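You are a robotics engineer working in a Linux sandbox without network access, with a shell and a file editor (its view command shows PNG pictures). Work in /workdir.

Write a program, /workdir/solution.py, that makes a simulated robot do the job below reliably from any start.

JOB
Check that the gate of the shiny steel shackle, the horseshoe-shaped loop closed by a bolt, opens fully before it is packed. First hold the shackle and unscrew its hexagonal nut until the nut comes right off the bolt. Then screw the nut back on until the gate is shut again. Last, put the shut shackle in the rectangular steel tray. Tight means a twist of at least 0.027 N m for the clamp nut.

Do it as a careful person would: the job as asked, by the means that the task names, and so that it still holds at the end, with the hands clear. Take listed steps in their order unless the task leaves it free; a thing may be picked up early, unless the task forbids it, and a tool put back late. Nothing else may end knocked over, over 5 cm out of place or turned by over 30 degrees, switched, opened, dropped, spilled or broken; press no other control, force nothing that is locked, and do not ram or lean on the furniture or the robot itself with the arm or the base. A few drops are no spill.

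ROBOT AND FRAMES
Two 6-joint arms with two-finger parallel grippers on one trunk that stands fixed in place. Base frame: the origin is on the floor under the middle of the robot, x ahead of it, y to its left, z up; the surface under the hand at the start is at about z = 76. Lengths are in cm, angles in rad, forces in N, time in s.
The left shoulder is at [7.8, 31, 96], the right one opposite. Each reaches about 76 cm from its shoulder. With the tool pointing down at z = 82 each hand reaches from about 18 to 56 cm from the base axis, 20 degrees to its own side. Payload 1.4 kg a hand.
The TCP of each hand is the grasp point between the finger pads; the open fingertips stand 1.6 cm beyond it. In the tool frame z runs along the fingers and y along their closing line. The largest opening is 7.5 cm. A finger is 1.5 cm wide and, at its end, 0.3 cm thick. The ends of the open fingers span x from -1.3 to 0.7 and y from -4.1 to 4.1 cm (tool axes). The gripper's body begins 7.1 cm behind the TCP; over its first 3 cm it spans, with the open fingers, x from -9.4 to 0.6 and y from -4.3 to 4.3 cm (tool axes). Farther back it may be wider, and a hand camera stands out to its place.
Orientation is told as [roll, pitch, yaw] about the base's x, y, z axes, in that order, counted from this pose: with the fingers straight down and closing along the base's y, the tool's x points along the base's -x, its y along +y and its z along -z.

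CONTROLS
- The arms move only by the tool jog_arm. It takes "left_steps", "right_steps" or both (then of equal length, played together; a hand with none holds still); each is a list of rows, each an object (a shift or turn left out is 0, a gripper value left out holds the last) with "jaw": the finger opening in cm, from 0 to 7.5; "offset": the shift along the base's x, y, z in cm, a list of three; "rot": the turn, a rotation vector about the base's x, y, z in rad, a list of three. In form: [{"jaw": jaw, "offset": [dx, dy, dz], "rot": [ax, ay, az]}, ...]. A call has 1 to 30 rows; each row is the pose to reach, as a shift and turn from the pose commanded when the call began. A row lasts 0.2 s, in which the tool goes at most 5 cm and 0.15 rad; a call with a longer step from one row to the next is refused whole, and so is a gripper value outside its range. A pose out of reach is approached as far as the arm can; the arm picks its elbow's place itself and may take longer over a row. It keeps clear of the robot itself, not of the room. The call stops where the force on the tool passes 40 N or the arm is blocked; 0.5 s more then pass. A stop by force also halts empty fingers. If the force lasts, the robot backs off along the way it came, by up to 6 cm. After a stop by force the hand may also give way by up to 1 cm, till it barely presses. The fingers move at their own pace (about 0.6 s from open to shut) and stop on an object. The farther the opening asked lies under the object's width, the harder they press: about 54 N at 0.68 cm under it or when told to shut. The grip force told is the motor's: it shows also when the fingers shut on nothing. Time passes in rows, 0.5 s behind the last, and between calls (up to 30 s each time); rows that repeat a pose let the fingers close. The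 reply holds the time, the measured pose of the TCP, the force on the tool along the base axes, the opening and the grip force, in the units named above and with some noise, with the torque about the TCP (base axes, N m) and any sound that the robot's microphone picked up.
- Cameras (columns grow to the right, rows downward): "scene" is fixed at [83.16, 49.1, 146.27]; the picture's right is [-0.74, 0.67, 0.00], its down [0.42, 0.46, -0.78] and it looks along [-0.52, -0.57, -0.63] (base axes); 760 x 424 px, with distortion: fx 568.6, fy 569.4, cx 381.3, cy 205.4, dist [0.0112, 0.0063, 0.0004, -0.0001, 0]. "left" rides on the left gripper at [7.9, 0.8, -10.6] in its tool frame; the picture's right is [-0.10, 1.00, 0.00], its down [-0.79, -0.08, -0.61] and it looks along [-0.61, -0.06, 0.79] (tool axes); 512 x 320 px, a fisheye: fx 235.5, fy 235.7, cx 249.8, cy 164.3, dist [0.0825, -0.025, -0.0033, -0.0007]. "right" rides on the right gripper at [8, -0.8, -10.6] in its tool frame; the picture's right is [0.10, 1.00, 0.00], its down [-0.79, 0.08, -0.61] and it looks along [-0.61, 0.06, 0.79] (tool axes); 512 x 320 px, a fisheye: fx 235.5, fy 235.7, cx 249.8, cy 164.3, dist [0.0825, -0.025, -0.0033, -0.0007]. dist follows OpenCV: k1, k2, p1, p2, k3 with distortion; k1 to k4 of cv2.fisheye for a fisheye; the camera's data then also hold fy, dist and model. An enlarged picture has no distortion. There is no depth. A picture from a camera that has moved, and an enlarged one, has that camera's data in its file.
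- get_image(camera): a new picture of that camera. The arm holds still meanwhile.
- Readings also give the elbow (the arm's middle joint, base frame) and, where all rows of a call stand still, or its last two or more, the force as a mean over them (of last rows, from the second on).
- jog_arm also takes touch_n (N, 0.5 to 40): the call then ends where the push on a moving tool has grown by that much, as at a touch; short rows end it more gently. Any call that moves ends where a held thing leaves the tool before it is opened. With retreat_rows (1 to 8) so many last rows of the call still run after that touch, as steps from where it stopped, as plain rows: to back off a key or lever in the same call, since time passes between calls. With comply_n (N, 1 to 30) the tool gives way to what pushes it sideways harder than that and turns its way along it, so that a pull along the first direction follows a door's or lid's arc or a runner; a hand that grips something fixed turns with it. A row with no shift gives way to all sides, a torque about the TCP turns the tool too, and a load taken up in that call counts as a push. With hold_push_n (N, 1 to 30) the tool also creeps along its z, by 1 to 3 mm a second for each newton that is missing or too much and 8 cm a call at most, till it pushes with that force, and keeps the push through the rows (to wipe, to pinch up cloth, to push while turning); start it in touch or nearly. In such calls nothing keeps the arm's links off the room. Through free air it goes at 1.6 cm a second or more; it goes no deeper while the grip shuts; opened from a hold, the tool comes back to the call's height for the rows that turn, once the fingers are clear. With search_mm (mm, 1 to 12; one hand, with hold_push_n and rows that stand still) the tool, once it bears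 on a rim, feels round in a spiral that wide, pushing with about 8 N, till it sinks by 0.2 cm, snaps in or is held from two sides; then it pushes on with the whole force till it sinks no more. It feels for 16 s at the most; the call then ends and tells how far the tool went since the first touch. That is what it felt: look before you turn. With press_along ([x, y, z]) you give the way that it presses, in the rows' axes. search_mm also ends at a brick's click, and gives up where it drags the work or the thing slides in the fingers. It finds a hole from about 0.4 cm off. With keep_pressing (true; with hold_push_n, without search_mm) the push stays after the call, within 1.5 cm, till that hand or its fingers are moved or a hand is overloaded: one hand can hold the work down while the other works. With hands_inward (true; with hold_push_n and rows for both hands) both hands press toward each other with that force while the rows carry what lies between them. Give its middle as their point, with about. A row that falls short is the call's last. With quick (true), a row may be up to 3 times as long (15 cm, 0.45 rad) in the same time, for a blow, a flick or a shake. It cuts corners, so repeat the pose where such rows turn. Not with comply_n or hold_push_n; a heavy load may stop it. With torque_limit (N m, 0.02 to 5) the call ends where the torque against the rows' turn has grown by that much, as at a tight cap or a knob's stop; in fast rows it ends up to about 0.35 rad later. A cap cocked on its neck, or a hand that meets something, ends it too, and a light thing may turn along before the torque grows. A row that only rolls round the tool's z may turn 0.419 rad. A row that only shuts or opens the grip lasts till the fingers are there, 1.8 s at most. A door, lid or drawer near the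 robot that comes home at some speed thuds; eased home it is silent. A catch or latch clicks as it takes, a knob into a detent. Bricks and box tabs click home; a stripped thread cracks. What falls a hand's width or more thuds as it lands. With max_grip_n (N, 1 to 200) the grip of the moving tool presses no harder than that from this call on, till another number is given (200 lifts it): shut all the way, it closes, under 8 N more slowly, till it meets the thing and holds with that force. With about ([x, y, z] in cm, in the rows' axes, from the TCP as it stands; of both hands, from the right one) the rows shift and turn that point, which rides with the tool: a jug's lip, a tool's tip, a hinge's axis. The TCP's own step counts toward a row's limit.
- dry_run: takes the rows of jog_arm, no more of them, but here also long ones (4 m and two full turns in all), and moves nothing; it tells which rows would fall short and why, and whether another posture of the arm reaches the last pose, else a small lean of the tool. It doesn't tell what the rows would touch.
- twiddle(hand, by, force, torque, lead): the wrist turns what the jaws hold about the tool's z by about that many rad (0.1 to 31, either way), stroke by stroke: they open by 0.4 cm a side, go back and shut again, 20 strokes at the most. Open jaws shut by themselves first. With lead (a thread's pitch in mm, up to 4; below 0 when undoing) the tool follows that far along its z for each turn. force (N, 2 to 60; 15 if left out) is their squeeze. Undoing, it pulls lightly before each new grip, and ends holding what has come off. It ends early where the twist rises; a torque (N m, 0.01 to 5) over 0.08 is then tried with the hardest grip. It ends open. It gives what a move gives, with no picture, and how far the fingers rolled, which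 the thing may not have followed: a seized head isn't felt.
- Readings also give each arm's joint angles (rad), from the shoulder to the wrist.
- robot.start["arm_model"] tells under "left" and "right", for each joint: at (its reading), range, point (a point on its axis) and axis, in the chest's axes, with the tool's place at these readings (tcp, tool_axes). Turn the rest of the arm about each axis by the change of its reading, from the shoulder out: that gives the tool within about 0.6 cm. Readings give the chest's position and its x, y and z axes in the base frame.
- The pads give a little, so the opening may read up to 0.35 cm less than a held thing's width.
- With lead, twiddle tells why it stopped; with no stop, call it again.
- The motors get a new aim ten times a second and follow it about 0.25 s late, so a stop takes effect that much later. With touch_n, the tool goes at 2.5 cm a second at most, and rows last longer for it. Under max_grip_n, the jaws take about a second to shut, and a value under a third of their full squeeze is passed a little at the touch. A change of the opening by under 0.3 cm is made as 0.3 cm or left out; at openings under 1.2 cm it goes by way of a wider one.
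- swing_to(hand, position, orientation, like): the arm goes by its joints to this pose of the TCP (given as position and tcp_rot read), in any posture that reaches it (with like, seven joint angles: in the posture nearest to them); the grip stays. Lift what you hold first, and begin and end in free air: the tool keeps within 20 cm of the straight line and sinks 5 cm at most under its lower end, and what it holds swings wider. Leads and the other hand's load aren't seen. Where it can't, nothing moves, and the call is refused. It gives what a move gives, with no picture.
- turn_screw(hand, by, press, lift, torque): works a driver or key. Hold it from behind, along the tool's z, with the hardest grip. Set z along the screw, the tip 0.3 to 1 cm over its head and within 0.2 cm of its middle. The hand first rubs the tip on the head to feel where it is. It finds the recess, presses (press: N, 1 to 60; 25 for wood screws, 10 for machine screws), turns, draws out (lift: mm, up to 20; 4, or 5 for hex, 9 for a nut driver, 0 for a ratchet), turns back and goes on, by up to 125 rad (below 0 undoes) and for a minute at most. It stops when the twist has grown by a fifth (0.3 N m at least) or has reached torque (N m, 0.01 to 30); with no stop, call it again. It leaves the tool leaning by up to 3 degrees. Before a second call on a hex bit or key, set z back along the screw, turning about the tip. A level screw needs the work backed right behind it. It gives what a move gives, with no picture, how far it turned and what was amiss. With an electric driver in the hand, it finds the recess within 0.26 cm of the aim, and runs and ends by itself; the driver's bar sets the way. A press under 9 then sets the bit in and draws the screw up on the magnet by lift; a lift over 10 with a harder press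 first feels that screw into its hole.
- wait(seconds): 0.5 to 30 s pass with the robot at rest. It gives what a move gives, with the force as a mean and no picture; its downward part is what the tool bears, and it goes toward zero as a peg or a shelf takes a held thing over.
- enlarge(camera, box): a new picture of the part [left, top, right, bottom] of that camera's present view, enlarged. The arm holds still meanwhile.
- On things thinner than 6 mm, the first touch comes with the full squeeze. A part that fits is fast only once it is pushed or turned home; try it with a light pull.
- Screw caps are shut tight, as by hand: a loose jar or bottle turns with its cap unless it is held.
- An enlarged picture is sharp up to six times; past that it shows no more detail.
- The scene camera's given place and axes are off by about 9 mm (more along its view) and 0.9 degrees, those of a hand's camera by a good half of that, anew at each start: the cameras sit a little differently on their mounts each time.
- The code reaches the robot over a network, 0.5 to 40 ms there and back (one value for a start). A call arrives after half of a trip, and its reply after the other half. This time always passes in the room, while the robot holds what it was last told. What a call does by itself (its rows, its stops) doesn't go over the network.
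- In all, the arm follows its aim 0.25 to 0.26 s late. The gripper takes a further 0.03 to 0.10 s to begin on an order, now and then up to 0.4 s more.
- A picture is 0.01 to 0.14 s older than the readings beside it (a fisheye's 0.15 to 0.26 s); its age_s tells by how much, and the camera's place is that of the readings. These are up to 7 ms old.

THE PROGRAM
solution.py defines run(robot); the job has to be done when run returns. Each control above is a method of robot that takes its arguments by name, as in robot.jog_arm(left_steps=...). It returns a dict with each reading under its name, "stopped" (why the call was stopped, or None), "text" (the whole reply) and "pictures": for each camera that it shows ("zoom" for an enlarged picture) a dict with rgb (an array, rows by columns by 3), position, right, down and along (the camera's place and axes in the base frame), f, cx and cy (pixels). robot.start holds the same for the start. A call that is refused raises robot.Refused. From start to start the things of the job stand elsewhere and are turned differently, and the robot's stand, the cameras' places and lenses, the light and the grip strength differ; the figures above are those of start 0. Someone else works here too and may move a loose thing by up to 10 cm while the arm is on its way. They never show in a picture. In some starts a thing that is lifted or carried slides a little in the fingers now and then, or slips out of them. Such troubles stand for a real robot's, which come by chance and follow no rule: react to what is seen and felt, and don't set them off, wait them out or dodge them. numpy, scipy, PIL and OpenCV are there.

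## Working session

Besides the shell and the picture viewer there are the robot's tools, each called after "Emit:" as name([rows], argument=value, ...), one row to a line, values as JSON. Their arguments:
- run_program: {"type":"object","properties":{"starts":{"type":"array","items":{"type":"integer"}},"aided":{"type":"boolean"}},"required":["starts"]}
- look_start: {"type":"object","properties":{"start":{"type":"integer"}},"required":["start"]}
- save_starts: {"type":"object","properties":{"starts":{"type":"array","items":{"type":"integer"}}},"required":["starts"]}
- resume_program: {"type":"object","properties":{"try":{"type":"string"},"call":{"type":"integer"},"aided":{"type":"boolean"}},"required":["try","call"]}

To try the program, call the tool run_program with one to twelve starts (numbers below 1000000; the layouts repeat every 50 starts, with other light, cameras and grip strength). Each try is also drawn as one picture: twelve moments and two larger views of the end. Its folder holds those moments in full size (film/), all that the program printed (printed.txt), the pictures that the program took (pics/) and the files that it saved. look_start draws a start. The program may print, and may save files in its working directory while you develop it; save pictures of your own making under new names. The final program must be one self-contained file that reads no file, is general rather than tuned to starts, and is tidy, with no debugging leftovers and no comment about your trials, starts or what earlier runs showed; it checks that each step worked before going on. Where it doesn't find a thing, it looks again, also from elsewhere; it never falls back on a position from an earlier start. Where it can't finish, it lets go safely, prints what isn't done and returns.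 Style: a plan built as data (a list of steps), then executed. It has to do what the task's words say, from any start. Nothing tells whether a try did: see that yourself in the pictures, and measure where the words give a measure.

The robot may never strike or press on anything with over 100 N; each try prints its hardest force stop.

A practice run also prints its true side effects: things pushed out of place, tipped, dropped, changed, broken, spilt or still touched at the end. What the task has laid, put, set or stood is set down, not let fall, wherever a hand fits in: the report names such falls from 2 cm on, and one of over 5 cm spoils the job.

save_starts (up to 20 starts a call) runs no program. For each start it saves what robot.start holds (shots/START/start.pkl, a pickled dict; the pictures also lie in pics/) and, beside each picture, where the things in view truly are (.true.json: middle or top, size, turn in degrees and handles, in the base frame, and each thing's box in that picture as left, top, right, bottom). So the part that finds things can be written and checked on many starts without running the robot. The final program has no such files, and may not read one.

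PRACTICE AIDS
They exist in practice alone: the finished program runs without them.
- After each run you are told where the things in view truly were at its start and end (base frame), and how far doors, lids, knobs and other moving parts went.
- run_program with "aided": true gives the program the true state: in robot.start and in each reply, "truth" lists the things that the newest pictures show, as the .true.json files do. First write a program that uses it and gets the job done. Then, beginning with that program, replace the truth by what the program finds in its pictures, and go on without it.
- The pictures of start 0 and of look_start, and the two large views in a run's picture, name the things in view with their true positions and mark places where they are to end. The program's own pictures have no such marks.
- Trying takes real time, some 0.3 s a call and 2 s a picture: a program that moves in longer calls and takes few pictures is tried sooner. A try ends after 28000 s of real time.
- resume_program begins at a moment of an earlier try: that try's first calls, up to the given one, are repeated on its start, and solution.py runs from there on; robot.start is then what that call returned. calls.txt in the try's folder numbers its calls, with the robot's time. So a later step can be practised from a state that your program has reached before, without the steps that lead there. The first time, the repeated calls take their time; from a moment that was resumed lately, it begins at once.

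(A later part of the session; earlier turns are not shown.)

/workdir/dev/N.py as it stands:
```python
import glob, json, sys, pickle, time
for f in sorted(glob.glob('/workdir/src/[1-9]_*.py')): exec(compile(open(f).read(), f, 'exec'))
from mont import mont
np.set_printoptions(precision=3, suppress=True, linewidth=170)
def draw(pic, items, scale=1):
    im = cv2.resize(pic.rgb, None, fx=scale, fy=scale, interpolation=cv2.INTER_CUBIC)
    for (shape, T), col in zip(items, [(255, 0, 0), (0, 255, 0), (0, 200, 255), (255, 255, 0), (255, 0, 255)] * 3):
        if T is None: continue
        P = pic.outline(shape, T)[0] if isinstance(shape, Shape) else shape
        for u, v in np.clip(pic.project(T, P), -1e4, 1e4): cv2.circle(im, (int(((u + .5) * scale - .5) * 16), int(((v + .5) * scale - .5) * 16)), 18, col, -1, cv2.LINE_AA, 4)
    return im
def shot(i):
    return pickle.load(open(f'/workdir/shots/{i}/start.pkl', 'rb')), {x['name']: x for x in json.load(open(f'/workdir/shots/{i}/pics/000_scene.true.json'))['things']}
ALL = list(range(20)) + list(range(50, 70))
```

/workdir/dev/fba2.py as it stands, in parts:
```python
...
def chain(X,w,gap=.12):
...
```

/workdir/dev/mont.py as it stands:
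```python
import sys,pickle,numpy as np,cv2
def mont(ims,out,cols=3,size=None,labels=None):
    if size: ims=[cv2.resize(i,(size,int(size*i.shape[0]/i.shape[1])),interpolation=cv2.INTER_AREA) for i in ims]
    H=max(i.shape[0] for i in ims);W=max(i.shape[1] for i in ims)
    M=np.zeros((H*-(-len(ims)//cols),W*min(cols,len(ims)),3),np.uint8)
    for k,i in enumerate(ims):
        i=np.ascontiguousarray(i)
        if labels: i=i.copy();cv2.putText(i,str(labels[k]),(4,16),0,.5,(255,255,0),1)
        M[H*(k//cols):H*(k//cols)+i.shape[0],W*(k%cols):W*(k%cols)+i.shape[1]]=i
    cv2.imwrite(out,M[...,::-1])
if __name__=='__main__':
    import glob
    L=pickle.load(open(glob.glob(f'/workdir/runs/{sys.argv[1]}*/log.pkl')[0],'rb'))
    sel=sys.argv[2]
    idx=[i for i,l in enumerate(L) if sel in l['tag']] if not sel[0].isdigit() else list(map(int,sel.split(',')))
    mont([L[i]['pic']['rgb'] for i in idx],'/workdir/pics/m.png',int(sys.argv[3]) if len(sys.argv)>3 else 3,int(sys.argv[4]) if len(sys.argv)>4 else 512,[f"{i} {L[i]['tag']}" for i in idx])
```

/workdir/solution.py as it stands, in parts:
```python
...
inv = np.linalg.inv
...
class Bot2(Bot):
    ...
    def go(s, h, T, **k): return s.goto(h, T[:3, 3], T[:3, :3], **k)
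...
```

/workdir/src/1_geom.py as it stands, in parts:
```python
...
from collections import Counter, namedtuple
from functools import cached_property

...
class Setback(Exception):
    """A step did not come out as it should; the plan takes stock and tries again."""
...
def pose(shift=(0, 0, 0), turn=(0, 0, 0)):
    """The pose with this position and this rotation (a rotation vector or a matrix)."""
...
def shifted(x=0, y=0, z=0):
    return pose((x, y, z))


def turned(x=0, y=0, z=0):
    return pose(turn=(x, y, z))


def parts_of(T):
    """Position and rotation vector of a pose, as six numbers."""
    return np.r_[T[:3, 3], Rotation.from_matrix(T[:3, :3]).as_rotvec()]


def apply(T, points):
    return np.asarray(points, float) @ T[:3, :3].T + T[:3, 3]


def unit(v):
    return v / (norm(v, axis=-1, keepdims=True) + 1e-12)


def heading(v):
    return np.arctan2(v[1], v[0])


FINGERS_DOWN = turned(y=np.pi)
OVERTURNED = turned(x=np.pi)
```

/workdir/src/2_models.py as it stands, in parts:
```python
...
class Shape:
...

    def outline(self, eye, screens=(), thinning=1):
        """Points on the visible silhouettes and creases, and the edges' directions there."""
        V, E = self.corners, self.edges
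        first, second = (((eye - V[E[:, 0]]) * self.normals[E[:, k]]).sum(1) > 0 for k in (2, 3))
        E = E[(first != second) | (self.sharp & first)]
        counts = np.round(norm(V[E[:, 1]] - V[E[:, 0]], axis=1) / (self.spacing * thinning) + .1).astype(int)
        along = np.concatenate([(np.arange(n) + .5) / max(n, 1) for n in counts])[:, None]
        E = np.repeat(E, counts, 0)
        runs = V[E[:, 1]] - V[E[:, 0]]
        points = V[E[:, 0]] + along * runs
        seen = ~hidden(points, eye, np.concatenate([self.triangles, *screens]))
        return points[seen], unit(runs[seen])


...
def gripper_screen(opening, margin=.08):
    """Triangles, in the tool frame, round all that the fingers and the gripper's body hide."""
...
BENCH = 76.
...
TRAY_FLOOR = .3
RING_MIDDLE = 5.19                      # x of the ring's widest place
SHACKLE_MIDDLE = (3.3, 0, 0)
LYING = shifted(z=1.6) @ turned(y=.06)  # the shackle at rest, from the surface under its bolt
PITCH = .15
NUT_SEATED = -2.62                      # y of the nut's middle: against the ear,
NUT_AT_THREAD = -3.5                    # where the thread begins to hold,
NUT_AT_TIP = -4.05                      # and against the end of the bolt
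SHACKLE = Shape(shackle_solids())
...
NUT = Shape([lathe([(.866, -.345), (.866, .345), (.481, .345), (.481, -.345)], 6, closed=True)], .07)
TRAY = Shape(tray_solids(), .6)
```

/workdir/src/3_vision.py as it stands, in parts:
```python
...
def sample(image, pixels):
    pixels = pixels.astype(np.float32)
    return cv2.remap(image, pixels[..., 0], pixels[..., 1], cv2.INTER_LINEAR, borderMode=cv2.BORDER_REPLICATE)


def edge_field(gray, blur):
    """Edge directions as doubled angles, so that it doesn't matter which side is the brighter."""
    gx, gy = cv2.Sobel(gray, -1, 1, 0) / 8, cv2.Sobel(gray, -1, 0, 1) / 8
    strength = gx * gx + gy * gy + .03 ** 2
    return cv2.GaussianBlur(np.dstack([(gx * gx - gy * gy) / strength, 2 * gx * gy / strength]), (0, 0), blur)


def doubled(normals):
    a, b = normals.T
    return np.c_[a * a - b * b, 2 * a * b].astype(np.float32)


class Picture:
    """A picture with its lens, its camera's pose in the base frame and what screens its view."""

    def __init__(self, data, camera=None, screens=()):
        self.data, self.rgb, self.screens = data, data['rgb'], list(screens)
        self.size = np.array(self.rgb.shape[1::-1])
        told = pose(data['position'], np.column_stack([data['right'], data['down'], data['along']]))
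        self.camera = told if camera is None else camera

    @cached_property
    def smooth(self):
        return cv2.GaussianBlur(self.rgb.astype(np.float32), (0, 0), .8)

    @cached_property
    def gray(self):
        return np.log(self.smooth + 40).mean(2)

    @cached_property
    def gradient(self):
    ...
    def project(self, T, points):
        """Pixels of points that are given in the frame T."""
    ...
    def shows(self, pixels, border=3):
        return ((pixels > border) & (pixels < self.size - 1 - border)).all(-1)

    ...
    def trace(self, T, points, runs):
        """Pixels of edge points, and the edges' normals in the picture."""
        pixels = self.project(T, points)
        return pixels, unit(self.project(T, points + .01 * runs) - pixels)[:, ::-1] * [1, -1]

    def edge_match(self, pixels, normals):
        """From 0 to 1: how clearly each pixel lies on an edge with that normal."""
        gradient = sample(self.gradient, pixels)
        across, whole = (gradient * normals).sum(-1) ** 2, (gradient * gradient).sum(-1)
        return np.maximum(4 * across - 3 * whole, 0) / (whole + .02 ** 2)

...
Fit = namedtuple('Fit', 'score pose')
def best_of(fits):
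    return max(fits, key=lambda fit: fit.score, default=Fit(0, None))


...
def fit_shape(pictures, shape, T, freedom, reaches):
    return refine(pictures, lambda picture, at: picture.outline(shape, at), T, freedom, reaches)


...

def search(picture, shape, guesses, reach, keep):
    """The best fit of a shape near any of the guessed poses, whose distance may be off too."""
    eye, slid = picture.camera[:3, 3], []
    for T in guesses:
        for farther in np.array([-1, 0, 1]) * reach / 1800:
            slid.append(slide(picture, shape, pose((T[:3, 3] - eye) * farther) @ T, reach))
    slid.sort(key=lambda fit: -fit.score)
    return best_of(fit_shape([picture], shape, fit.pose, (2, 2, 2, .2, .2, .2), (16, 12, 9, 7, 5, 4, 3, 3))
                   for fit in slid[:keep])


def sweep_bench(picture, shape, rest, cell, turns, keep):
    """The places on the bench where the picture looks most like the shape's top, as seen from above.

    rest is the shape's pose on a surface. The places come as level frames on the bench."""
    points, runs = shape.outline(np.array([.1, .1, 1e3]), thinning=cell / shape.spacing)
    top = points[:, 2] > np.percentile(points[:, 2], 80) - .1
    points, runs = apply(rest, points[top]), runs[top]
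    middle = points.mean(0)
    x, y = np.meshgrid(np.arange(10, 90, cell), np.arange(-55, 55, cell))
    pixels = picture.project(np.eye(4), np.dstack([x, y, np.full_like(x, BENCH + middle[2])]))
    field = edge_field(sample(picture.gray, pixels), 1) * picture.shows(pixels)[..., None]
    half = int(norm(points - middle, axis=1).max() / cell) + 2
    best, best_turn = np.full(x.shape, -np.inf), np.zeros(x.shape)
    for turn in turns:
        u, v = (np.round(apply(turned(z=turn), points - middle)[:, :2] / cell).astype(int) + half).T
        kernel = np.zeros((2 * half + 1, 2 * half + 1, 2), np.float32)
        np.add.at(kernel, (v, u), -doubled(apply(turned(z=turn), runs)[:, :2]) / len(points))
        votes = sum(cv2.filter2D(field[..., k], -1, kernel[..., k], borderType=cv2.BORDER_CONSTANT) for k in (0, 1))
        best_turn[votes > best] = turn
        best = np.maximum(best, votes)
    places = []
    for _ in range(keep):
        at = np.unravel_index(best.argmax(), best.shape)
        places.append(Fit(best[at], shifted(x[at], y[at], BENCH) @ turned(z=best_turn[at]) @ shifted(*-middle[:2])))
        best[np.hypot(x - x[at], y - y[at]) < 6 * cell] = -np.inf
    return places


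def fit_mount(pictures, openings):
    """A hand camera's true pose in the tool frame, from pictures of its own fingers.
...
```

View /workdir/pics/m.png

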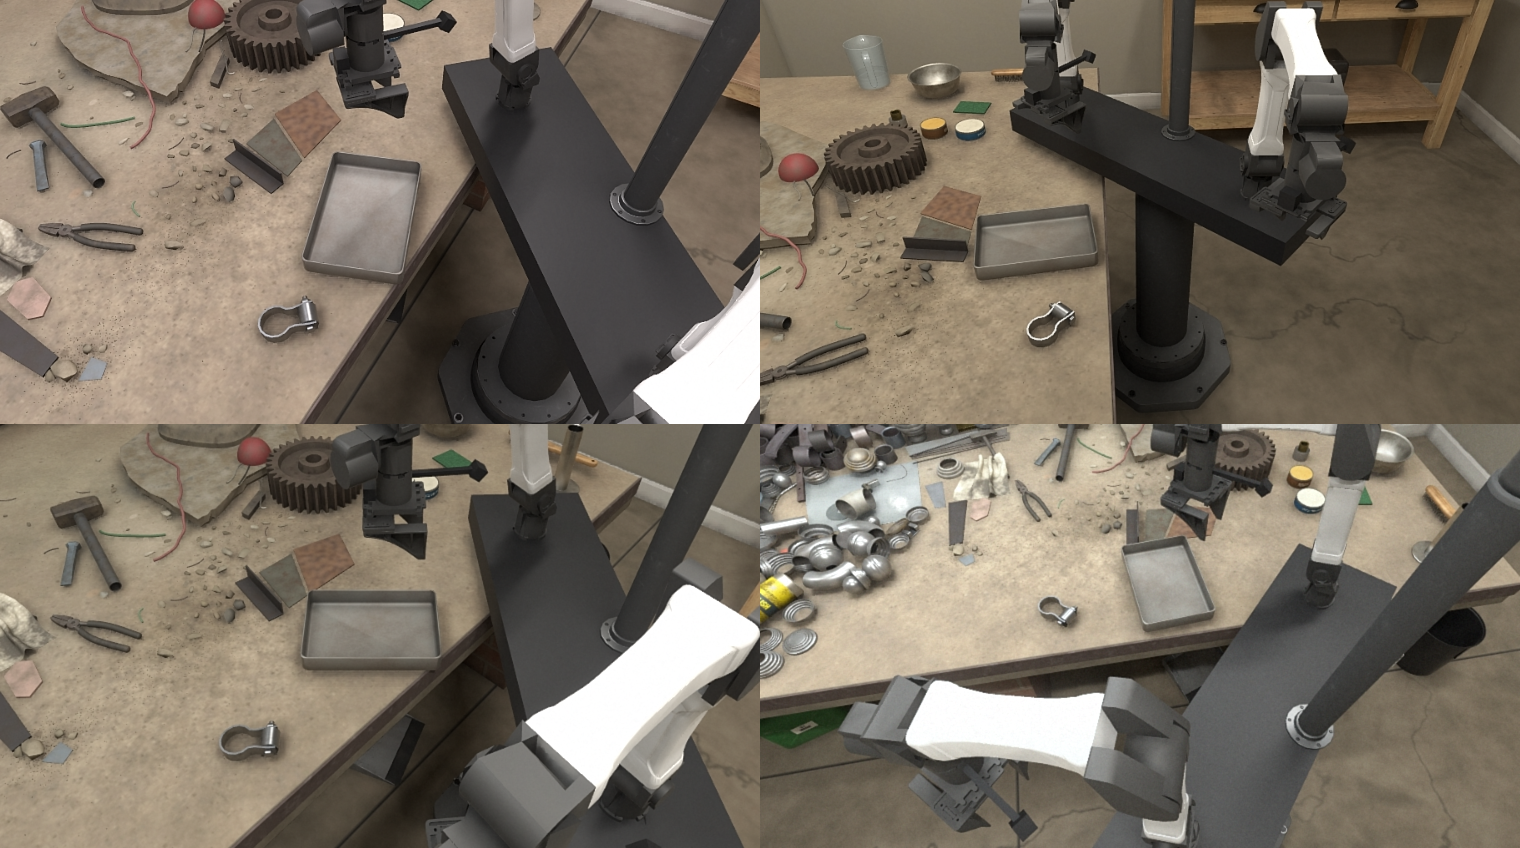

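```bash
cd /workdir/src; python3 - <<'E'
import re
s=open('3_vision.py').read()
s=s.replace('''def doubled(normals):''','''def line_field(gray):
    """The same for thin bright lines, such as the rim of a band of steel."""
    gray = cv2.GaussianBlur(gray, (0, 0), 1)
    xx, yy, xy = (-cv2.Sobel(gray, -1, *order) / 4 for order in ((2, 0), (0, 2), (1, 1)))
    slant = np.hypot(xx - yy, 2 * xy) + 1e-6
    strength = np.clip(xx + yy, 0, slant)
    return cv2.GaussianBlur(np.dstack([xx - yy, 2 * xy]) * (strength / (strength + .02) / slant)[..., None], (0, 0), .6)


def doubled(normals):''')
s=s.replace('''    field = edge_field(sample(picture.gray, pixels), 1) * picture.shows(pixels)[..., None]
''','''    from_above = sample(picture.gray, pixels)
    field = (edge_field(from_above, 1) + 3 * line_field(from_above)) * picture.shows(pixels)[..., None]
''')
s=s.replace('def search(picture, shape, guesses, reach, keep):','def search(picture, shape, guesses, reach, keep, freedom=(2, 2, 2, .2, .2, .2)):')
s=s.replace('''    return best_of(fit_shape([picture], shape, fit.pose, (2, 2, 2, .2, .2, .2), (16, 12, 9, 7, 5, 4, 3, 3))
                   for fit in slid[:keep])''','''    return best_of(fit_shape([picture], shape, fit.pose, freedom, (16, 12, 9, 7, 5, 4, 3, 3)) for fit in slid[:keep])''')
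s=s.replace('''def sweep_bench(''','''def scan_nut(pictures, T, shifts):
    """The best match of the nut among all its turns about its axis and these shifts in the frame T."""
    fits = []
    for turn in np.arange(16) * np.pi / 48:
        matches = [np.zeros((len(shifts), 1))]
        for picture in pictures:
            points, runs = (apply(turned(y=turn), v) for v in picture.outline(NUT, T @ turned(y=turn), 2))
            if len(points):
                pixels = picture.project(T, points + shifts[:, None])
                matches.append(picture.edge_match(pixels, picture.trace(T, points, runs)[1]))
        scores = np.hstack(matches).mean(1)
        fits.append(Fit(scores.max(), T @ pose(shifts[scores.argmax()], (0, turn, 0))))
    return best_of(fits)


def sweep_bench(''')
s=s.replace('''    @cached_property
    def smooth(self):''','''    def within(self, T, screens=()):
        """The same picture with the frame T for its base frame, and with more screens there."""
        back = inv(T)
        return Picture(self.data, back @ self.camera, [apply(back, s) for s in self.screens] + list(screens))

    @cached_property
    def smooth(self):''')
open('3_vision.py','w').write(s)
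s=open('2_models.py').read()
s=s.replace('''    def outline(self, eye, screens=(), thinning=1):''','''    def behind(self, screen):
        """The same shape with a screen that moves along with it."""
        screened = copy(self)
        screened.triangles = np.concatenate([self.triangles, screen])
        return screened

    def outline(self, eye, screens=(), thinning=1):''')
s=re.sub(r'SHUT_SHACKLE.*\n','',s)
open('2_models.py','w').write(s)
s=open('1_geom.py').read()
s=s.replace('from functools','from copy import copy\nfrom functools')
open('1_geom.py','w').write(s)
E
cat > 4_robot.py <<'E'
# ----------------------------------------------------------------------------------------------
# The robot
# ----------------------------------------------------------------------------------------------

class Link:
    """Passes calls on to the robot and keeps its newest readings."""

    def __init__(self, robot):
        self.robot, self.readings = robot, dict(robot.start)

    def call(self, control, **arguments):
        reply = getattr(self.robot, control)(**arguments)
        self.readings.update(reply)
        return reply


class Camera:
    """The scene camera, or the camera on an arm's hand."""

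    def __init__(self, link, name, arm=None):
        self.link, self.name, self.arm = link, name, arm
        self.lens = link.robot.start['pictures'][name]
        self.mount = inv(arm.tool) @ Picture(self.lens).camera if arm else None

    def placed(self, data):
        if not self.arm:
            return Picture(data)
        return Picture(data, self.arm.tool @ self.mount, [apply(self.arm.tool, gripper_screen(self.arm.opening))])

    def overview(self):
        return self.placed(self.link.call('get_image', camera=self.name)['pictures'][self.name])

    def close_up(self, T, points, margin):
        """An enlarged picture of these points of the frame T, with a margin (a share of their span)."""
        whole = self.placed(self.lens)
        pixels = whole.project(T, points)
        low, high = pixels.min(0), pixels.max(0)
        half = np.clip((high - low).max() * (.5 + margin), 20, whole.size[1] / 2)
        middle = np.clip((low + high) / 2, half, whole.size - half)
        box = [round(v) for v in (*(middle - half), *(middle + half))]
        return self.placed(self.link.call('enlarge', camera=self.name, box=box)['pictures']['zoom'])


class Chain:
    """The kinematics of one arm."""

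    JOINTS = [0, 1, 3, 4, 5, 6]

    def __init__(self, start, side):
        model, chest = start['arm_model'][side], np.array(start['chest position'])
        self.rest, self.limits, points, axes = (np.array(model[k])[self.JOINTS] for k in ('at', 'range', 'point', 'axis'))
        self.points, self.axes = points + chest, unit(axes)
        self.tool = pose(model['tcp'] + chest, np.transpose(model['tool_axes']))
        self.shoulder = self.points[0]

    def forward(self, angles):
        """The tool's pose and its Jacobian."""
        T, points, axes = np.eye(4), [], []
        for point, axis, angle in zip(self.points, self.axes, angles - self.rest):
            points.append(apply(T, point))
            axes.append(T[:3, :3] @ axis)
            T = T @ pose(point, axis * angle) @ pose(-point)
        T = T @ self.tool
        return T, np.hstack([np.cross(axes, T[:3, 3] - points), axes]).T

    def solve(self, T, angles=None):
        """Joint angles for the pose T, near the given ones, and by how much they miss it."""
        if angles is None:
            angles = np.array([heading(T[:3, 3] - self.shoulder) * self.axes[0, 2], .6, 1.4, .5, 1.57, 0])
        weights = np.array([1, 1, 1, 20, 20, 20])
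        for _ in range(60):
            at, jacobian = self.forward(angles)
            miss = weights * np.r_[T[:3, 3] - at[:3, 3], cv2.Rodrigues(T[:3, :3] @ at[:3, :3].T)[0].ravel()]
            if norm(miss) < .005:
                break
            jacobian = weights[:, None] * jacobian
            change = np.linalg.solve(jacobian.T @ jacobian + .5 * np.eye(6), jacobian.T @ miss)
            angles = np.clip(angles + change * .4 / max(np.abs(change).max(), .4), *self.limits.T)
        return angles, norm(miss)

    def reaches(self, *poses):
        """Whether all these poses can be taken with some room to spare in every joint."""
        solutions = (self.solve(T) for T in poses)
        return all(miss < .05 and np.abs(angles - self.limits.T).min() > .12 for angles, miss in solutions)


class Arm:
    """An arm whose commands allow for the sag and the friction of its soft joints."""

    FRICTION = np.array([.0032, .0095, .0062, .004, .004, .003])  # how far each joint trails its command

    def __init__(self, link, side):
        self.link, self.side, self.sign = link, side, 1 if side == 'left' else -1
        self.chain = Chain(link.robot.start, side)
        self.camera = Camera(link, side, self)
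        self.sag, self.command = np.zeros(6), self.angles

    def reading(self, name):
        return self.link.readings[f'{self.side}_{name}']

    @property
    def tool(self):
        return pose(self.reading('position'), Rotation.from_euler('xyz', self.reading('tcp_rot')).as_matrix()) @ FINGERS_DOWN

    @property
    def opening(self):
        return self.reading('grip_width')

    @property
    def angles(self):
        return self.chain.solve(self.tool, np.array(self.reading('joint angles'))[Chain.JOINTS])[0]

    def jog(self, rows, **options):
        return self.link.call('jog_arm', **{f'{self.side}_steps': rows}, **options)['stopped']

    def open(self, opening):
        self.jog([dict(jaw=opening)] * 2)

    def grip(self, force):
        self.jog([dict(jaw=0)] * 2, max_grip_n=force)

    def follow(self, poses, touching=False, **options):
        """Goes through the poses, a row each. Tells whether a torque limit ended the move.

        The sag is learnt from every move that isn't touching anything."""
        angles, before, rows = self.angles, self.chain.forward(self.command)[0], []
        lead = np.clip(self.command - angles - self.sag, -self.FRICTION, self.FRICTION)
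        for T in poses:
            last, angles = angles, self.chain.solve(T, angles)[0]
            if not rows or norm(angles - last) > 1e-5:
                lead = self.FRICTION * np.tanh((angles - last) / .0015)
            aim = self.chain.forward(angles + self.sag + lead)[0]
            rows.append(dict(offset=(aim - before)[:3, 3].tolist(), rot=parts_of(aim @ inv(before))[3:].tolist()))
        stopped = self.jog(rows, **options)
        self.command = self.angles + self.sag if stopped else angles + self.sag + lead
        if stopped and 'torque' not in stopped:
            raise Setback(f'the {self.side} arm was {stopped}')
        if not stopped and not touching:
            lag = self.command - self.angles - self.sag
            self.sag += lag - np.clip(lag, -self.FRICTION, self.FRICTION)
        return bool(stopped)

    def move(self, T, step=2., touching=False):
        """Goes to T in a straight line, turning the way that the joints allow, and comes to rest."""
        start, first = self.tool[:3, 3], self.angles
        last, miss = self.chain.solve(T, first if norm(parts_of(inv(T) @ self.tool)[3:]) < .5 else None)
        if miss > .5:
            raise Setback(f'the {self.side} arm cannot reach {T[:3, 3].round()}')
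        count = int(max(norm(T[:3, 3] - start) / step, np.abs(last - first).sum() / .12)) + 1
        poses = [pose(start + t * (T[:3, 3] - start), self.chain.forward(first + t * (last - first))[0][:3, :3])
                 for t in np.arange(1, count + 1) / count]
        poses += poses[-1:] * (count > 1)
        for k in range(0, len(poses), 30):
            self.follow(poses[k:k + 30], touching)

    def settle(self, T, step=2.):
        """Goes to T and corrects till the readings agree with it."""
        for _ in range(4):
            miss = parts_of(inv(T) @ self.tool)
            if norm(miss[:3]) < .07 and norm(miss[3:]) < .02:
                break
            self.move(T, step)

    def rise(self, height):
        if self.tool[2, 3] < height - 1:
            self.move(shifted(z=height - self.tool[2, 3]) @ self.tool, 1.2)


E
cat > 5_job.py <<'E'
# ----------------------------------------------------------------------------------------------
# The job
# ----------------------------------------------------------------------------------------------

SURE = .5                    # a fit with a lower score is not believed
CLEAR_HEIGHT = BENCH + 12    # a hand, with the shackle in it, passes over the tray
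RING_GRASP = shifted(4.75, 0, .75) @ turned(y=-.55) @ FINGERS_DOWN  # leans so that the camera sees the bolt
RING_WIDTHS = (4.8, 6.3)     # openings that tell what is held
NUT_WIDTHS = (1.25, 1.9)
FULL_GRIP, NUT_GRIP = 200, 30
WIDE_OPEN, ROUND_NUT = 7.5, 2.7
SEAT_TORQUE = .08            # N m, three times what counts as tight
PARKED = (33, 38, 0)         # x, y and heading for the left hand; mirrored for the right
LOOKOUTS = [(38, 14, 0), (44, 22, -.7), (28, 16, -.9), (44, 30, .4)]


def high_pose(arm, x, y, turn):
    return shifted(x, arm.sign * y, BENCH + 24) @ turned(z=arm.sign * turn) @ FINGERS_DOWN


def upright(shackle):
    """The shackle's frame with z upward, whichever way round it lies."""
    return shackle if shackle[2, 2] > 0 else shackle @ OVERTURNED


def slid_to_height(T, eye, z):
    """T, shifted along the line of sight to the height z."""
    ray = T[:3, 3] - eye
    return pose(ray * (z - T[2, 3]) / ray[2]) @ T


def find_shackle_near(camera, guess, shape=SHACKLE, pivots=(0,), well_known=False):
    """The shackle's pose in a hand's camera; looks the wider the less it finds."""
    tilts = np.vstack([np.zeros(3), np.eye(3), -np.eye(3)])
    levels = [(.07, 50, tilts[:1], (0,), 2), (.2, 110, .08 * tilts, pivots, 4),
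              (.45, 170, .15 * np.mgrid[-1:2, -1:2, -1:2].reshape(3, -1).T, (0,), 6)]
    fits = []
    for margin, reach, turns, swings, keep in levels[0 if well_known else 1:]:
        guesses = [guess @ pose(turn=turn) for turn in turns]
        guesses += [guess @ shifted(RING_MIDDLE) @ turned(y=a) @ shifted(-RING_MIDDLE) for a in swings if a]
        fits.append(search(camera.close_up(guess, shape.corners, margin), shape, guesses, reach, keep))
        if fits[-1].score > SURE + .07:
            break
    if best_of(fits).score < SURE:
        raise Setback(f'the {camera.name} camera does not show the shackle where it should be')
    return best_of(fits).pose


class Job:
    """The steps of the job, and what is known between them.

    The two arms' readings disagree by a centimetre or more, so each hand goes by its own camera."""

    def __init__(self, robot):
        link = Link(robot)
        self.arms = self.holder, self.turner = Arm(link, 'left'), Arm(link, 'right')
        self.scene = Camera(link, 'scene')
        self.facts = set()
        self.tray = None         # the tray's pose
        self.lying = None        # the shackle's pose while no hand holds it
        self.free_spot = None    # where it lay at first: clear bench to work over
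        self.held = None         # the shackle in the holder's tool frame
        self.seen = None         # the shackle by the turner's readings
        self.between = None      # from the holder's readings to the turner's
        self.nut_y = NUT_SEATED  # the nut's place along the bolt
        self.nut_in_hand = None  # the nut's middle in the turner's tool frame, while it is off

    # Looking ----------------------------------------------------------------------------------

    def viewpoints(self):
        """Cameras to search with, one after the other; the free hands are moved about for it."""
        yield self.scene
        free = [arm for arm in self.arms if arm is not self.holder or 'held' not in self.facts]
        for lookout in LOOKOUTS:
            for arm in free:
                self.stand_off(arm, lookout)
                yield arm.camera
        for arm in free:
            self.stand_off(arm, PARKED)
        yield self.scene

    def look_round(self, spot, name):
        for camera in self.viewpoints():
            found = spot(camera)
            if found is not None:
                return found
        raise Setback(f'no camera shows the {name}')

    @staticmethod
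    def spot_tray(camera):
        picture = camera.overview()
        places = sweep_bench(picture, TRAY, np.eye(4), .35, np.arange(60) * np.pi / 60, 5)
        tilt = .06 if camera.arm else .02
        fit = best_of(fit_shape([picture], TRAY, place.pose, (3, 3, 1.5, tilt, tilt, .1), (10, 8, 6, 4, 3, 2, 2))
                      for place in places)
        return slid_to_height(fit.pose, picture.camera[:3, 3], BENCH) if fit.score > SURE else None

    @staticmethod
    def spot_shackle(camera):
        tilt = .1 if camera.arm else .03
        for place in sweep_bench(camera.overview(), SHACKLE, LYING, .2, np.arange(48) * np.pi / 24, 4):
            picture = camera.close_up(place.pose @ LYING, SHACKLE.corners, .35)
            fit = best_of(search(picture, SHACKLE, [place.pose @ LYING @ way], 50, 2, (2, 2, 2, tilt, tilt, .2))
                          for way in (np.eye(4), OVERTURNED))
            if fit.score > SURE:
                return slid_to_height(fit.pose, picture.camera[:3, 3], BENCH + LYING[2, 3])
        return None

    def check_hold(self):
        """Makes sure that the shackle is still held, and sees how it sits in the fingers."""
        self.feel_shackle()
        tool = self.holder.tool
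        self.held = inv(tool) @ find_shackle_near(self.holder.camera, tool @ self.held, well_known=True,
                                                  pivots=np.arange(-12, 6) * .12)

    def feel_shackle(self):
        if not RING_WIDTHS[0] < self.holder.opening < RING_WIDTHS[1]:
            raise Setback('the shackle is not between the fingers')

    def sight(self, well_known=True):
        """Sees where the shackle is for the turner."""
        self.feel_shackle()
        shape = SHACKLE.behind(apply(inv(self.held), gripper_screen(self.holder.opening)))
        self.seen = find_shackle_near(self.turner.camera, self.seen, shape, well_known=well_known)

    def nut_pictures(self, y, arms):
        """Close-ups of the place y on the bolt's axis, in the shackle's frame."""
        screens = [SHACKLE.triangles, apply(inv(self.seen) @ self.turner.tool, gripper_screen(self.turner.opening, .02))]
        pictures = []
        for arm in arms:
            shackle = self.seen if arm is self.turner else arm.tool @ self.held
            picture = arm.camera.close_up(shackle @ shifted(y=y), NUT.corners, 1.2)
            pictures.append(Picture(picture.data, inv(shackle) @ picture.camera, screens))
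        return pictures

    def read_nut(self):
        """Sees where the nut is on the bolt, and returns how it is turned."""
        pictures = self.nut_pictures(self.nut_y, [self.turner])
        fit = scan_nut(pictures, shifted(y=self.nut_y), np.outer(np.arange(-.3, .3, .01), (0, 1, 0)))
        fit = fit_shape(pictures, NUT, fit.pose, (.01, .1, .01, .003, .2, .003), (5, 4, 3))
        if fit.score < .35:
            raise Setback('the nut does not show on the bolt')
        self.nut_y = fit.pose[1, 3]
        return parts_of(fit.pose)[4]

    def read_loose_nut(self):
        """Sees, with both hands' cameras, where the nut sits in the turner's fingers."""
        self.feel_nut()
        self.check_hold()
        self.sight()
        hand = inv(self.seen) @ self.turner.tool
        guess = hand @ pose(self.nut_in_hand, (np.pi / 2, 0, 0))
        pictures = self.nut_pictures(guess[1, 3], self.arms)
        fit = scan_nut(pictures, guess, np.mgrid[-.45:.46:.05, -.45:.46:.05, -.15:.16:.05].reshape(3, -1).T)
        fit = fit_shape(pictures, NUT, fit.pose, (.3, .3, .3, .05, .1, .05), (8, 6, 4, 3, 3))
        if fit.score < .35:
            raise Setback('the nut does not show between the fingers')
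        self.nut_in_hand = apply(inv(hand), fit.pose[:3, 3])

    def feel_nut(self):
        if not NUT_WIDTHS[0] < self.turner.opening < NUT_WIDTHS[1]:
            raise Setback('the nut is not between the fingers')

    # Moving about the bolt ----------------------------------------------------------------------

    @staticmethod
    def stand_off(arm, place):
        arm.rise(CLEAR_HEIGHT)
        arm.move(high_pose(arm, *place), 3)

    @property
    def stroke(self):
        """The lowest and the highest roll that the turner's wrist has room for."""
        return (-1, 2.14) if self.turner.side == 'right' else (-1.8, 1.34)

    @property
    def showing_roll(self):
        """The roll at which the holder's camera sees in between the turner's fingers."""
        return .7 * self.turner.sign

    def on_bolt(self, y, roll):
        """The turner's pose along the bolt, with its camera underneath at no roll.

        y is the place of the loose nut if it holds that, else of its grasp point."""
        axis = self.seen[:3, 1]
        down = unit(axis * axis[2] - [0, 0, 1])
        T = pose(apply(self.seen, (0, y, 0)), np.column_stack([down, np.cross(axis, down), axis])) @ turned(z=roll)
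        return T if self.nut_in_hand is None else T @ pose(-self.nut_in_hand)

    def bearing(self):
        """Where the turner is, in the terms of on_bolt: how far off the axis, y and roll."""
        at = inv(self.on_bolt(0, 0)) @ self.turner.tool
        point = np.zeros(3) if self.nut_in_hand is None else self.nut_in_hand
        offset = apply(at, point) - point
        return norm(offset[:2]), offset[2], heading(at[:, 0])

    def centre(self, y, roll, within):
        """Brings the turner onto the bolt's axis, looking after every move."""
        for attempt in range(10):
            self.turner.settle(self.on_bolt(y, roll), .6)
            self.sight()
            aside, at, _ = self.bearing()
            if max(aside, .7 * abs(at - y)) < within * (1 + .1 * attempt):
                return
        raise Setback('the hand does not come to rest on the axis of the bolt')

    def roll(self, y, first, last, pitch=0., step=.11, **options):
        """Rolls the turner about the bolt; tells whether a torque limit ended that."""
        rolls = np.linspace(first, last, int(abs(last - first) / step) + 2)[1:]
        return self.turner.follow([self.on_bolt(y + pitch * (a - first) / (2 * np.pi), a) for a in rolls], **options)

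    def grip_nut(self, roll):
        """Takes a new grip on the nut, with the fingertips clear of the shackle's ear."""
        if self.turner.opening < ROUND_NUT - .3:
            self.feel_shackle()
            self.turner.open(ROUND_NUT)
        y = min(NUT_SEATED - 1.25, self.nut_y - .7)
        self.centre(y, roll, .12)
        self.read_nut()
        self.turner.grip(NUT_GRIP)
        self.feel_nut()
        return self.bearing()[1]

    def turn_nut(self, first, last, **options):
        """One stroke from a new grip; tells whether a torque limit ended it."""
        stopped = self.roll(self.grip_nut(first), first, last, PITCH, touching=True, **options)
        self.nut_y += PITCH * (self.bearing()[2] - first) / (2 * np.pi)
        return stopped

    def nut_comes_along(self, y):
        """Pulls lightly at the gripped nut, from y. If the thread holds, the other hand follows."""
        def gap():
            return (self.holder.tool - self.turner.tool)[:3, 3] @ self.seen[:3, 1]
        before, roll = gap(), self.bearing()[2]
        self.turner.move(self.on_bolt(y - 1.1, roll), .3, touching=True)
        if gap() - before > .7:
            return True
        self.turner.move(self.on_bolt(y, roll), .3, touching=True)
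        return False

    # The steps ----------------------------------------------------------------------------------

    def find_tray(self):
        self.tray = self.look_round(self.spot_tray, 'tray')

    def find_shackle(self):
        self.lying = self.look_round(self.spot_shackle, 'shackle')

    def calibrate(self):
        for arm in self.arms:
            for lookout in LOOKOUTS:
                self.stand_off(arm, lookout)
                pictures, openings = [], []
                for opening in (4, WIDE_OPEN):
                    arm.open(opening)
                    pictures.append(arm.camera.close_up(arm.tool, [(0, -5.8, 0), (0, 5.8, 0)], 0).within(arm.tool))
                    openings.append(arm.opening)
                fit = fit_mount(pictures, openings)
                if fit.score > SURE + .1:
                    arm.camera.mount = fit.pose
                    break
            else:
                raise Setback(f'the {arm.side} camera does not show its own fingers')

    def take_hold(self):
        """Picks the shackle up by its ring, with the hand on the side of the bolt's head."""
        self.holder, self.turner = self.arms if self.lying[2, 2] > 0 else self.arms[::-1]
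        arm = self.holder
        self.facts.discard('shackle found')
        arm.move(shifted(z=12) @ upright(self.lying) @ RING_GRASP @ shifted(z=-3), 3)
        for back, well_known in ((8, False), (3.5, False), (1.5, True), (0, True), (0, True), (0, True)):
            arm.settle(upright(self.lying) @ RING_GRASP @ shifted(z=-back), 2 if back > 3 else .6)
            self.lying = find_shackle_near(arm.camera, self.lying, well_known=well_known)
            if norm((upright(self.lying) @ RING_GRASP - arm.tool)[:3, 3]) < .2:
                break
        else:
            raise Setback('the hand does not come to rest round the ring')
        self.held = inv(arm.tool) @ self.lying
        if self.free_spot is None:
            self.free_spot = self.lying[:3, 3]
        arm.grip(FULL_GRIP)
        self.feel_shackle()
        arm.rise(CLEAR_HEIGHT)
        self.check_hold()
        self.between = np.eye(4)

    def bring_hands_together(self):
        """Holds the shackle low over the bench, the nut tilted up toward the turner, which comes to it."""
        holder, turner = self.holder, self.turner
        way = (self.free_spot - turner.chain.shoulder)[:2]
        spot = np.r_[turner.chain.shoulder[:2] + unit(way) * min(norm(way), 60), BENCH + 11]
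        turn = (heading(spot - holder.chain.shoulder) + heading(way) - holder.sign * np.pi / 2) / 2
        tool = turned(z=turn) @ turned(x=-.6 * holder.sign) @ turned(y=-.1) @ RING_GRASP
        self.check_hold()
        holder.settle(pose(spot - (tool @ self.held)[:3, 3]) @ tool)
        self.check_hold()
        self.seen = self.between @ holder.tool @ self.held
        if self.nut_in_hand is None:
            turner.open(ROUND_NUT)
        if self.bearing()[0] > 3:
            turner.move(self.on_bolt(-16, .5), 3)
        for y in (-10, -7):
            turner.move(self.on_bolt(y, .5))
            self.sight(well_known=False)
        self.centre(-5.8, .5, .25)
        self.between = self.seen @ inv(holder.tool @ self.held)

    def unscrew(self):
        low, high = self.stroke
        for _ in range(20):
            self.turn_nut(high, low)
            y = self.bearing()[1]
            if self.nut_y < NUT_AT_THREAD + .1 and self.nut_comes_along(y):
                self.feel_nut()
                self.nut_in_hand = np.array([0, 0, self.nut_y - y])
                return
        raise Setback('the nut does not come off the thread')

    def take_nut_off(self):
        """Draws the nut well clear of the bolt and sees that it is."""
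        self.turner.move(self.on_bolt(NUT_AT_TIP - 2.5, self.bearing()[2]), .4, touching=True)
        self.turner.move(self.on_bolt(NUT_AT_TIP - 2, self.showing_roll))
        self.read_loose_nut()
        if self.bearing()[1] > NUT_AT_TIP - 1:
            raise Setback('the nut is not clear of the bolt')

    def start_thread(self):
        """Slips the nut over the end of the bolt and turns it, under a light push, till the thread holds."""
        roll, push = self.showing_roll, NUT_AT_THREAD + .4
        for _ in range(8):
            self.turner.settle(self.on_bolt(NUT_AT_TIP - .7, roll), .6)
            self.read_loose_nut()
            self.centre(NUT_AT_TIP - .3, roll, .07)
            self.turner.move(self.on_bolt(push, roll), .15, touching=True)
            unpushed = self.seen
            self.sight()
            self.feel_nut()
            went_on, self.seen = self.bearing()[1] > NUT_AT_THREAD - .15, unpushed
            if went_on:
                self.roll(push, roll, self.stroke[1], touching=True, torque_limit=.15)
                if not self.nut_comes_along(NUT_AT_THREAD):
                    self.nut_in_hand, self.nut_y = None, NUT_AT_THREAD
                    return
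            self.turner.move(self.on_bolt(NUT_AT_TIP - 1.2, self.bearing()[2]), .4, touching=True)
        raise Setback('the nut does not take the thread')

    def run_nut_down(self):
        for _ in range(20):
            if self.turn_nut(*self.stroke, torque_limit=SEAT_TORQUE) and self.nut_y > NUT_SEATED - .1:
                return
        raise Setback('the nut does not reach its seat')

    def tighten(self):
        """Twists the nut against its seat and lets go under the twist, so that it isn't turned back."""
        if not self.turn_nut(-.7, 0, step=.03, torque_limit=SEAT_TORQUE):
            self.facts.discard('nut down')
            raise Setback('the nut still turns freely')
        self.sight()
        _, y, roll = self.bearing()
        self.roll(y, roll, roll + .1, step=.03, touching=True)
        self.sight()
        twisted = self.read_nut()
        self.turner.open(ROUND_NUT)
        self.sight()
        if abs(np.sin(3 * (self.read_nut() - twisted))) > .1 or self.nut_y < NUT_SEATED - .1:
            raise Setback('the nut did not stay against its seat')

    def part_hands(self):
        self.turner.move(self.turner.tool @ shifted(z=-7), .8, touching=True)
        self.stand_off(self.turner, PARKED)
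        self.facts -= {'hands together', 'tray found'}

    def over_tray(self, height):
        """The holder's pose for the shackle, ring a little down, at this height over the tray's middle."""
        turn = heading(self.tray[:3, 3] - self.holder.chain.shoulder)
        place = pose(self.tray[:3, 3] + [0, 0, TRAY_FLOOR + height], (0, 0, turn)) @ turned(y=.05)
        way_round = np.eye(4) if self.holder.side == 'left' else OVERTURNED
        return place @ inv(pose(SHACKLE_MIDDLE)) @ LYING @ way_round @ inv(self.held)

    def lay_in_tray(self):
        arm = self.holder
        arm.rise(CLEAR_HEIGHT + 2)
        for _ in range(4):
            self.check_hold()
            arm.move(self.over_tray(12))
            was = self.tray
            self.tray = next((t for t in map(self.spot_tray, (self.scene, arm.camera)) if t is not None), was)
            if norm((self.tray - was)[:2, 3]) < 3:
                break
        self.check_hold()
        arm.settle(self.over_tray(6))
        self.set_down(self.over_tray(0))

    def set_down(self, target):
        """Lowers the shackle toward the holder's target till something bears it, and lets go."""
        arm = self.holder
        arm.settle(shifted(z=2.5) @ target, 1)
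        for height in np.arange(2, -4, -.5):
            self.feel_shackle()
            arm.move(shifted(z=height) @ target, .25, touching=True)
            if arm.tool[2, 3] - target[2, 3] - height > .8:
                break
        else:
            raise Setback('nothing bears the shackle')
        self.lying = arm.tool @ self.held
        arm.open(WIDE_OPEN)
        self.facts.discard('held')
        arm.move(shifted(z=7) @ arm.tool @ shifted(z=-3), .8)

    def confirm(self):
        """Sees that the shackle lies in the tray, and takes the hand away."""
        self.lying = find_shackle_near(self.holder.camera, self.lying)
        self.stand_off(self.holder, PARKED)

    def take_stock(self):
        """After a setback: parts the hands and drops the facts that no longer hold."""
        raise SystemExit


# ----------------------------------------------------------------------------------------------
# The plan
# ----------------------------------------------------------------------------------------------

# A step is due while neither the fact that it gives nor the one that it is needed for holds.
Step = namedtuple('Step', 'name action gives needed_for tries')

PLAN = [
    Step('find the tray', Job.find_tray, 'tray found', 'laid down', 2),
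    Step('find the shackle', Job.find_shackle, 'shackle found', 'laid down', 2),
    Step('find how the hand cameras sit', Job.calibrate, 'calibrated', 'laid down', 2),
    Step('take hold of the shackle', Job.take_hold, 'held', 'laid down', 8),
    Step('bring the free hand to the nut', Job.bring_hands_together, 'hands together', 'nut tight', 6),
    Step('unscrew the nut', Job.unscrew, 'nut loose', 'gate opened', 8),
    Step('take the nut right off the bolt', Job.take_nut_off, 'gate opened', 'nut on', 4),
    Step('start the nut on the thread again', Job.start_thread, 'nut on', 'nut down', 6),
    Step('screw the nut down', Job.run_nut_down, 'nut down', 'nut tight', 8),
    Step('tighten the nut', Job.tighten, 'nut tight', 'laid down', 6),
    Step('take the free hand away', Job.part_hands, 'hands apart', 'laid down', 3),
    Step('lay the shackle in the tray', Job.lay_in_tray, 'laid down', 'packed', 6),
    Step('see that it lies in the tray', Job.confirm, 'packed', 'packed', 3),
]


def run(robot):
    job, setbacks = Job(robot), Counter()
    while due := [step for step in PLAN if not {step.gives, step.needed_for} & job.facts]:
        step = due[0]
        try:
            step.action(job)
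            job.facts.add(step.gives)
            print(f'Done: {step.name}.')
        except (Setback, robot.Refused) as trouble:
            print(f'Could not {step.name}: {trouble}.')
            setbacks[step.name] += 1
            job.take_stock()
E
sed -i "s/        self.facts.discard('shackle found')\n//" 5_job.py; python3 - <<'E'
s=open('/workdir/src/5_job.py').read()
s=s.replace("        self.facts.discard('shackle found')\n","")
open('/workdir/src/5_job.py','w').write(s)
E
cat > ../dev/dbg.py <<'E'


# ---- dev only ----
import pickle, time, traceback, functools
np.set_printoptions(precision=3, suppress=True, linewidth=170)
LOG = []; JOB = [None]; NCALL = [0]; TRUTH = {}
def _clock(): return JOB[0].scene.link.readings['clock'] if JOB[0] and hasattr(JOB[0], 'scene') else 0
def say(*a): print(f'[{NCALL[0]} {_clock()}]', *a)
def _pack(p): return dict(data={k: (cv2.imencode('.png', v)[1] if k == 'rgb' else v) for k, v in p.data.items()}, camera=p.camera, screens=[s.astype('f4') for s in p.screens])
_call = Link.call
def call(self, control, **a):
    r = _call(self, control, **a); NCALL[0] += 1
    ex = [l for l in r['text'].split('\n') if l and not l.startswith(('left_', 'right_', 'chest', 'clock', 'right joints allow', 'left joints allow'))]
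    if control == 'jog_arm' and ex: say('   >>', ex)
    return r
Link.call = call
def _wrap(name, after):
    f = globals()[name]
    def g(*a, **k):
        r = f(*a, **k); after(r, *a, **k); return r
    globals()[name] = g
def _who(): return '/'.join(f.name for f in traceback.extract_stack() if hasattr(Job, f.name) and f.name[0] != '_')
def _log(kind, pics, shape, fit, guess):
    LOG.append(dict(kind=kind, who=_who(), call=NCALL[0], pics=[_pack(p) for p in pics], fit=tuple(fit), guess=guess, P=[p.outline(shape, fit.pose)[0].astype('f4') for p in pics]))
def _s(r, picture, shape, guesses, reach, *a, **k):
    _log('shackle', [picture], shape, r, guesses[0]); say(f'  #{len(LOG) - 1}', _who(), reach, f'{r.score:.2f}', 'd', parts_of(inv(guesses[0]) @ r.pose))
_wrap('search', _s)
def _f(r, pictures, shape, T, *a):
    if shape is NUT: _log('nut', pictures, shape, r, T); say(f'  #{len(LOG) - 1} NUT {r.score:.2f}', parts_of(r.pose))
    if shape is TRAY:
        if LOG and LOG[-1]['kind'] == 'tray' and LOG[-1]['call'] == NCALL[0]:
            if LOG[-1]['fit'][0] > r.score: return
            LOG.pop()
        _log('tray', pictures, shape, r, T); say(f'  #{len(LOG) - 1} TRAY {r.score:.2f}', parts_of(r.pose))
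_wrap('fit_shape', _f)
_wrap('fit_mount', lambda r, p, o: say(f'  MOUNT {r.score:.2f}', parts_of(inv(p[0].camera) @ r.pose)))
def _m(name, after):
    f = getattr(Job, name)
    @functools.wraps(f)
    def g(self, *a, **k):
        r = f(self, *a, **k); after(self, r, *a, **k); return r
    setattr(Job, name, g)
def _held(j): return parts_of(RING_GRASP @ j.held @ (np.eye(4) if j.holder.side == 'left' else OVERTURNED) @ shifted(RING_MIDDLE)) - [RING_MIDDLE, 0, 0, 0, 0, 0]
_m('sight', lambda j, r, *a, **k: say('     bearing', np.array(j.bearing())))
_m('check_hold', lambda j, r: say('  HELD', _held(j), j.holder.opening, j.holder.reading('grasp_force')))
_m('read_loose_nut', lambda j, r: say('  INHAND', j.nut_in_hand))
_m('turn_nut', lambda j, r, *a, **k: say('TURNED', r, round(j.nut_y, 3), j.turner.opening, j.holder.opening))
_m('nut_comes_along', lambda j, r, *a: say('PULL', r))
_init = Job.__init__
def init(self, robot): JOB[0] = self; _init(self, robot)
Job.__init__ = init
def _state(tag):
    j = JOB[0]
    pickle.dump(dict(job={k: v for k, v in vars(j).items() if k not in ('arms', 'holder', 'turner', 'scene')}, holder=j.holder.side, arms=[(a.sag, a.command, a.camera.mount) for a in j.arms], start=START[0]), open(f'state_{NCALL[0]}.pkl', 'wb'))
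def _step(s):
    def act(j): _state(s.name); say('STEP', s.name); return s.action(j)
    return s._replace(action=act)
PLAN = [_step(s) for s in PLAN]
START = [None]; RESUME = None; _run = run
def run(robot):
    START[0] = {k: v for k, v in robot.start.items() if k != 'truth'}; t0 = time.time()
    if RESUME:
        st = pickle.load(open(f'/workdir/runs/{RESUME[0]}/state_{RESUME[1]}.pkl', 'rb')); now = robot.start; START[0] = st['start']; NCALL[0] = RESUME[1]
        class Proxy:
            start = st['start']
            def __getattr__(s, k): return getattr(real, k)
        real, robot = robot, Proxy()
        def init2(self, r):
            init(self, r); vars(self).update(st['job']); self.scene.link.readings.update(now)
            self.holder, self.turner = self.arms if st['holder'] == 'left' else self.arms[::-1]
            for a, v in zip(self.arms, st['arms']): a.sag, a.command, a.camera.mount = v
            self.scene.link.call('wait', seconds=.5)
        Job.__init__ = init2
    try: _run(robot)
    except SystemExit: pass
    finally:
        pickle.dump(LOG, open('log.pkl', 'wb')); print('real', round(time.time() - t0), 'cpu', round(time.process_time()))
E
cat > ../dev/b.sh <<'E'
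#!/bin/bash
# b.sh [extra dev files]: dev build
cd /workdir/dev; cat ../src/[1-9]_*.py dbg.py "$@" > ../solution.py; python3 -m py_compile ../solution.py
E
chmod +x ../dev/b.sh; ../dev/b.sh
cat > ../dev/v.py <<'E'
from N import *
def load(run): return pickle.load(open(glob.glob(f'/workdir/runs/{run}/log.pkl')[0],'rb'))
def pics(l): return [Picture({**p['data'],'rgb':cv2.imdecode(p['data']['rgb'],1)},p['camera'],p['screens']) for p in l['pics']]
if __name__=='__main__':
    L=load(sys.argv[1]);sel=sys.argv[2]
    idx=list(map(int,sel.split(','))) if sel.lstrip('-')[0].isdigit() else [i for i,l in enumerate(L) if any(s in l['who']+l['kind'] for s in sel.split(','))]
    ims=[];lab=[]
    for i in idx:
        for p,P in zip(pics(L[i]),L[i]['P']): ims.append(draw(p,[(P,L[i]['fit'][1])] if len(sys.argv)<6 else []));lab.append(f"{i} {L[i]['who'][-28:]} {L[i]['fit'][0]:.2f}")
    mont(ims,'../pics/m.png',int(sys.argv[3]),int(sys.argv[4]),lab)
E
```

```text
(no output)
```

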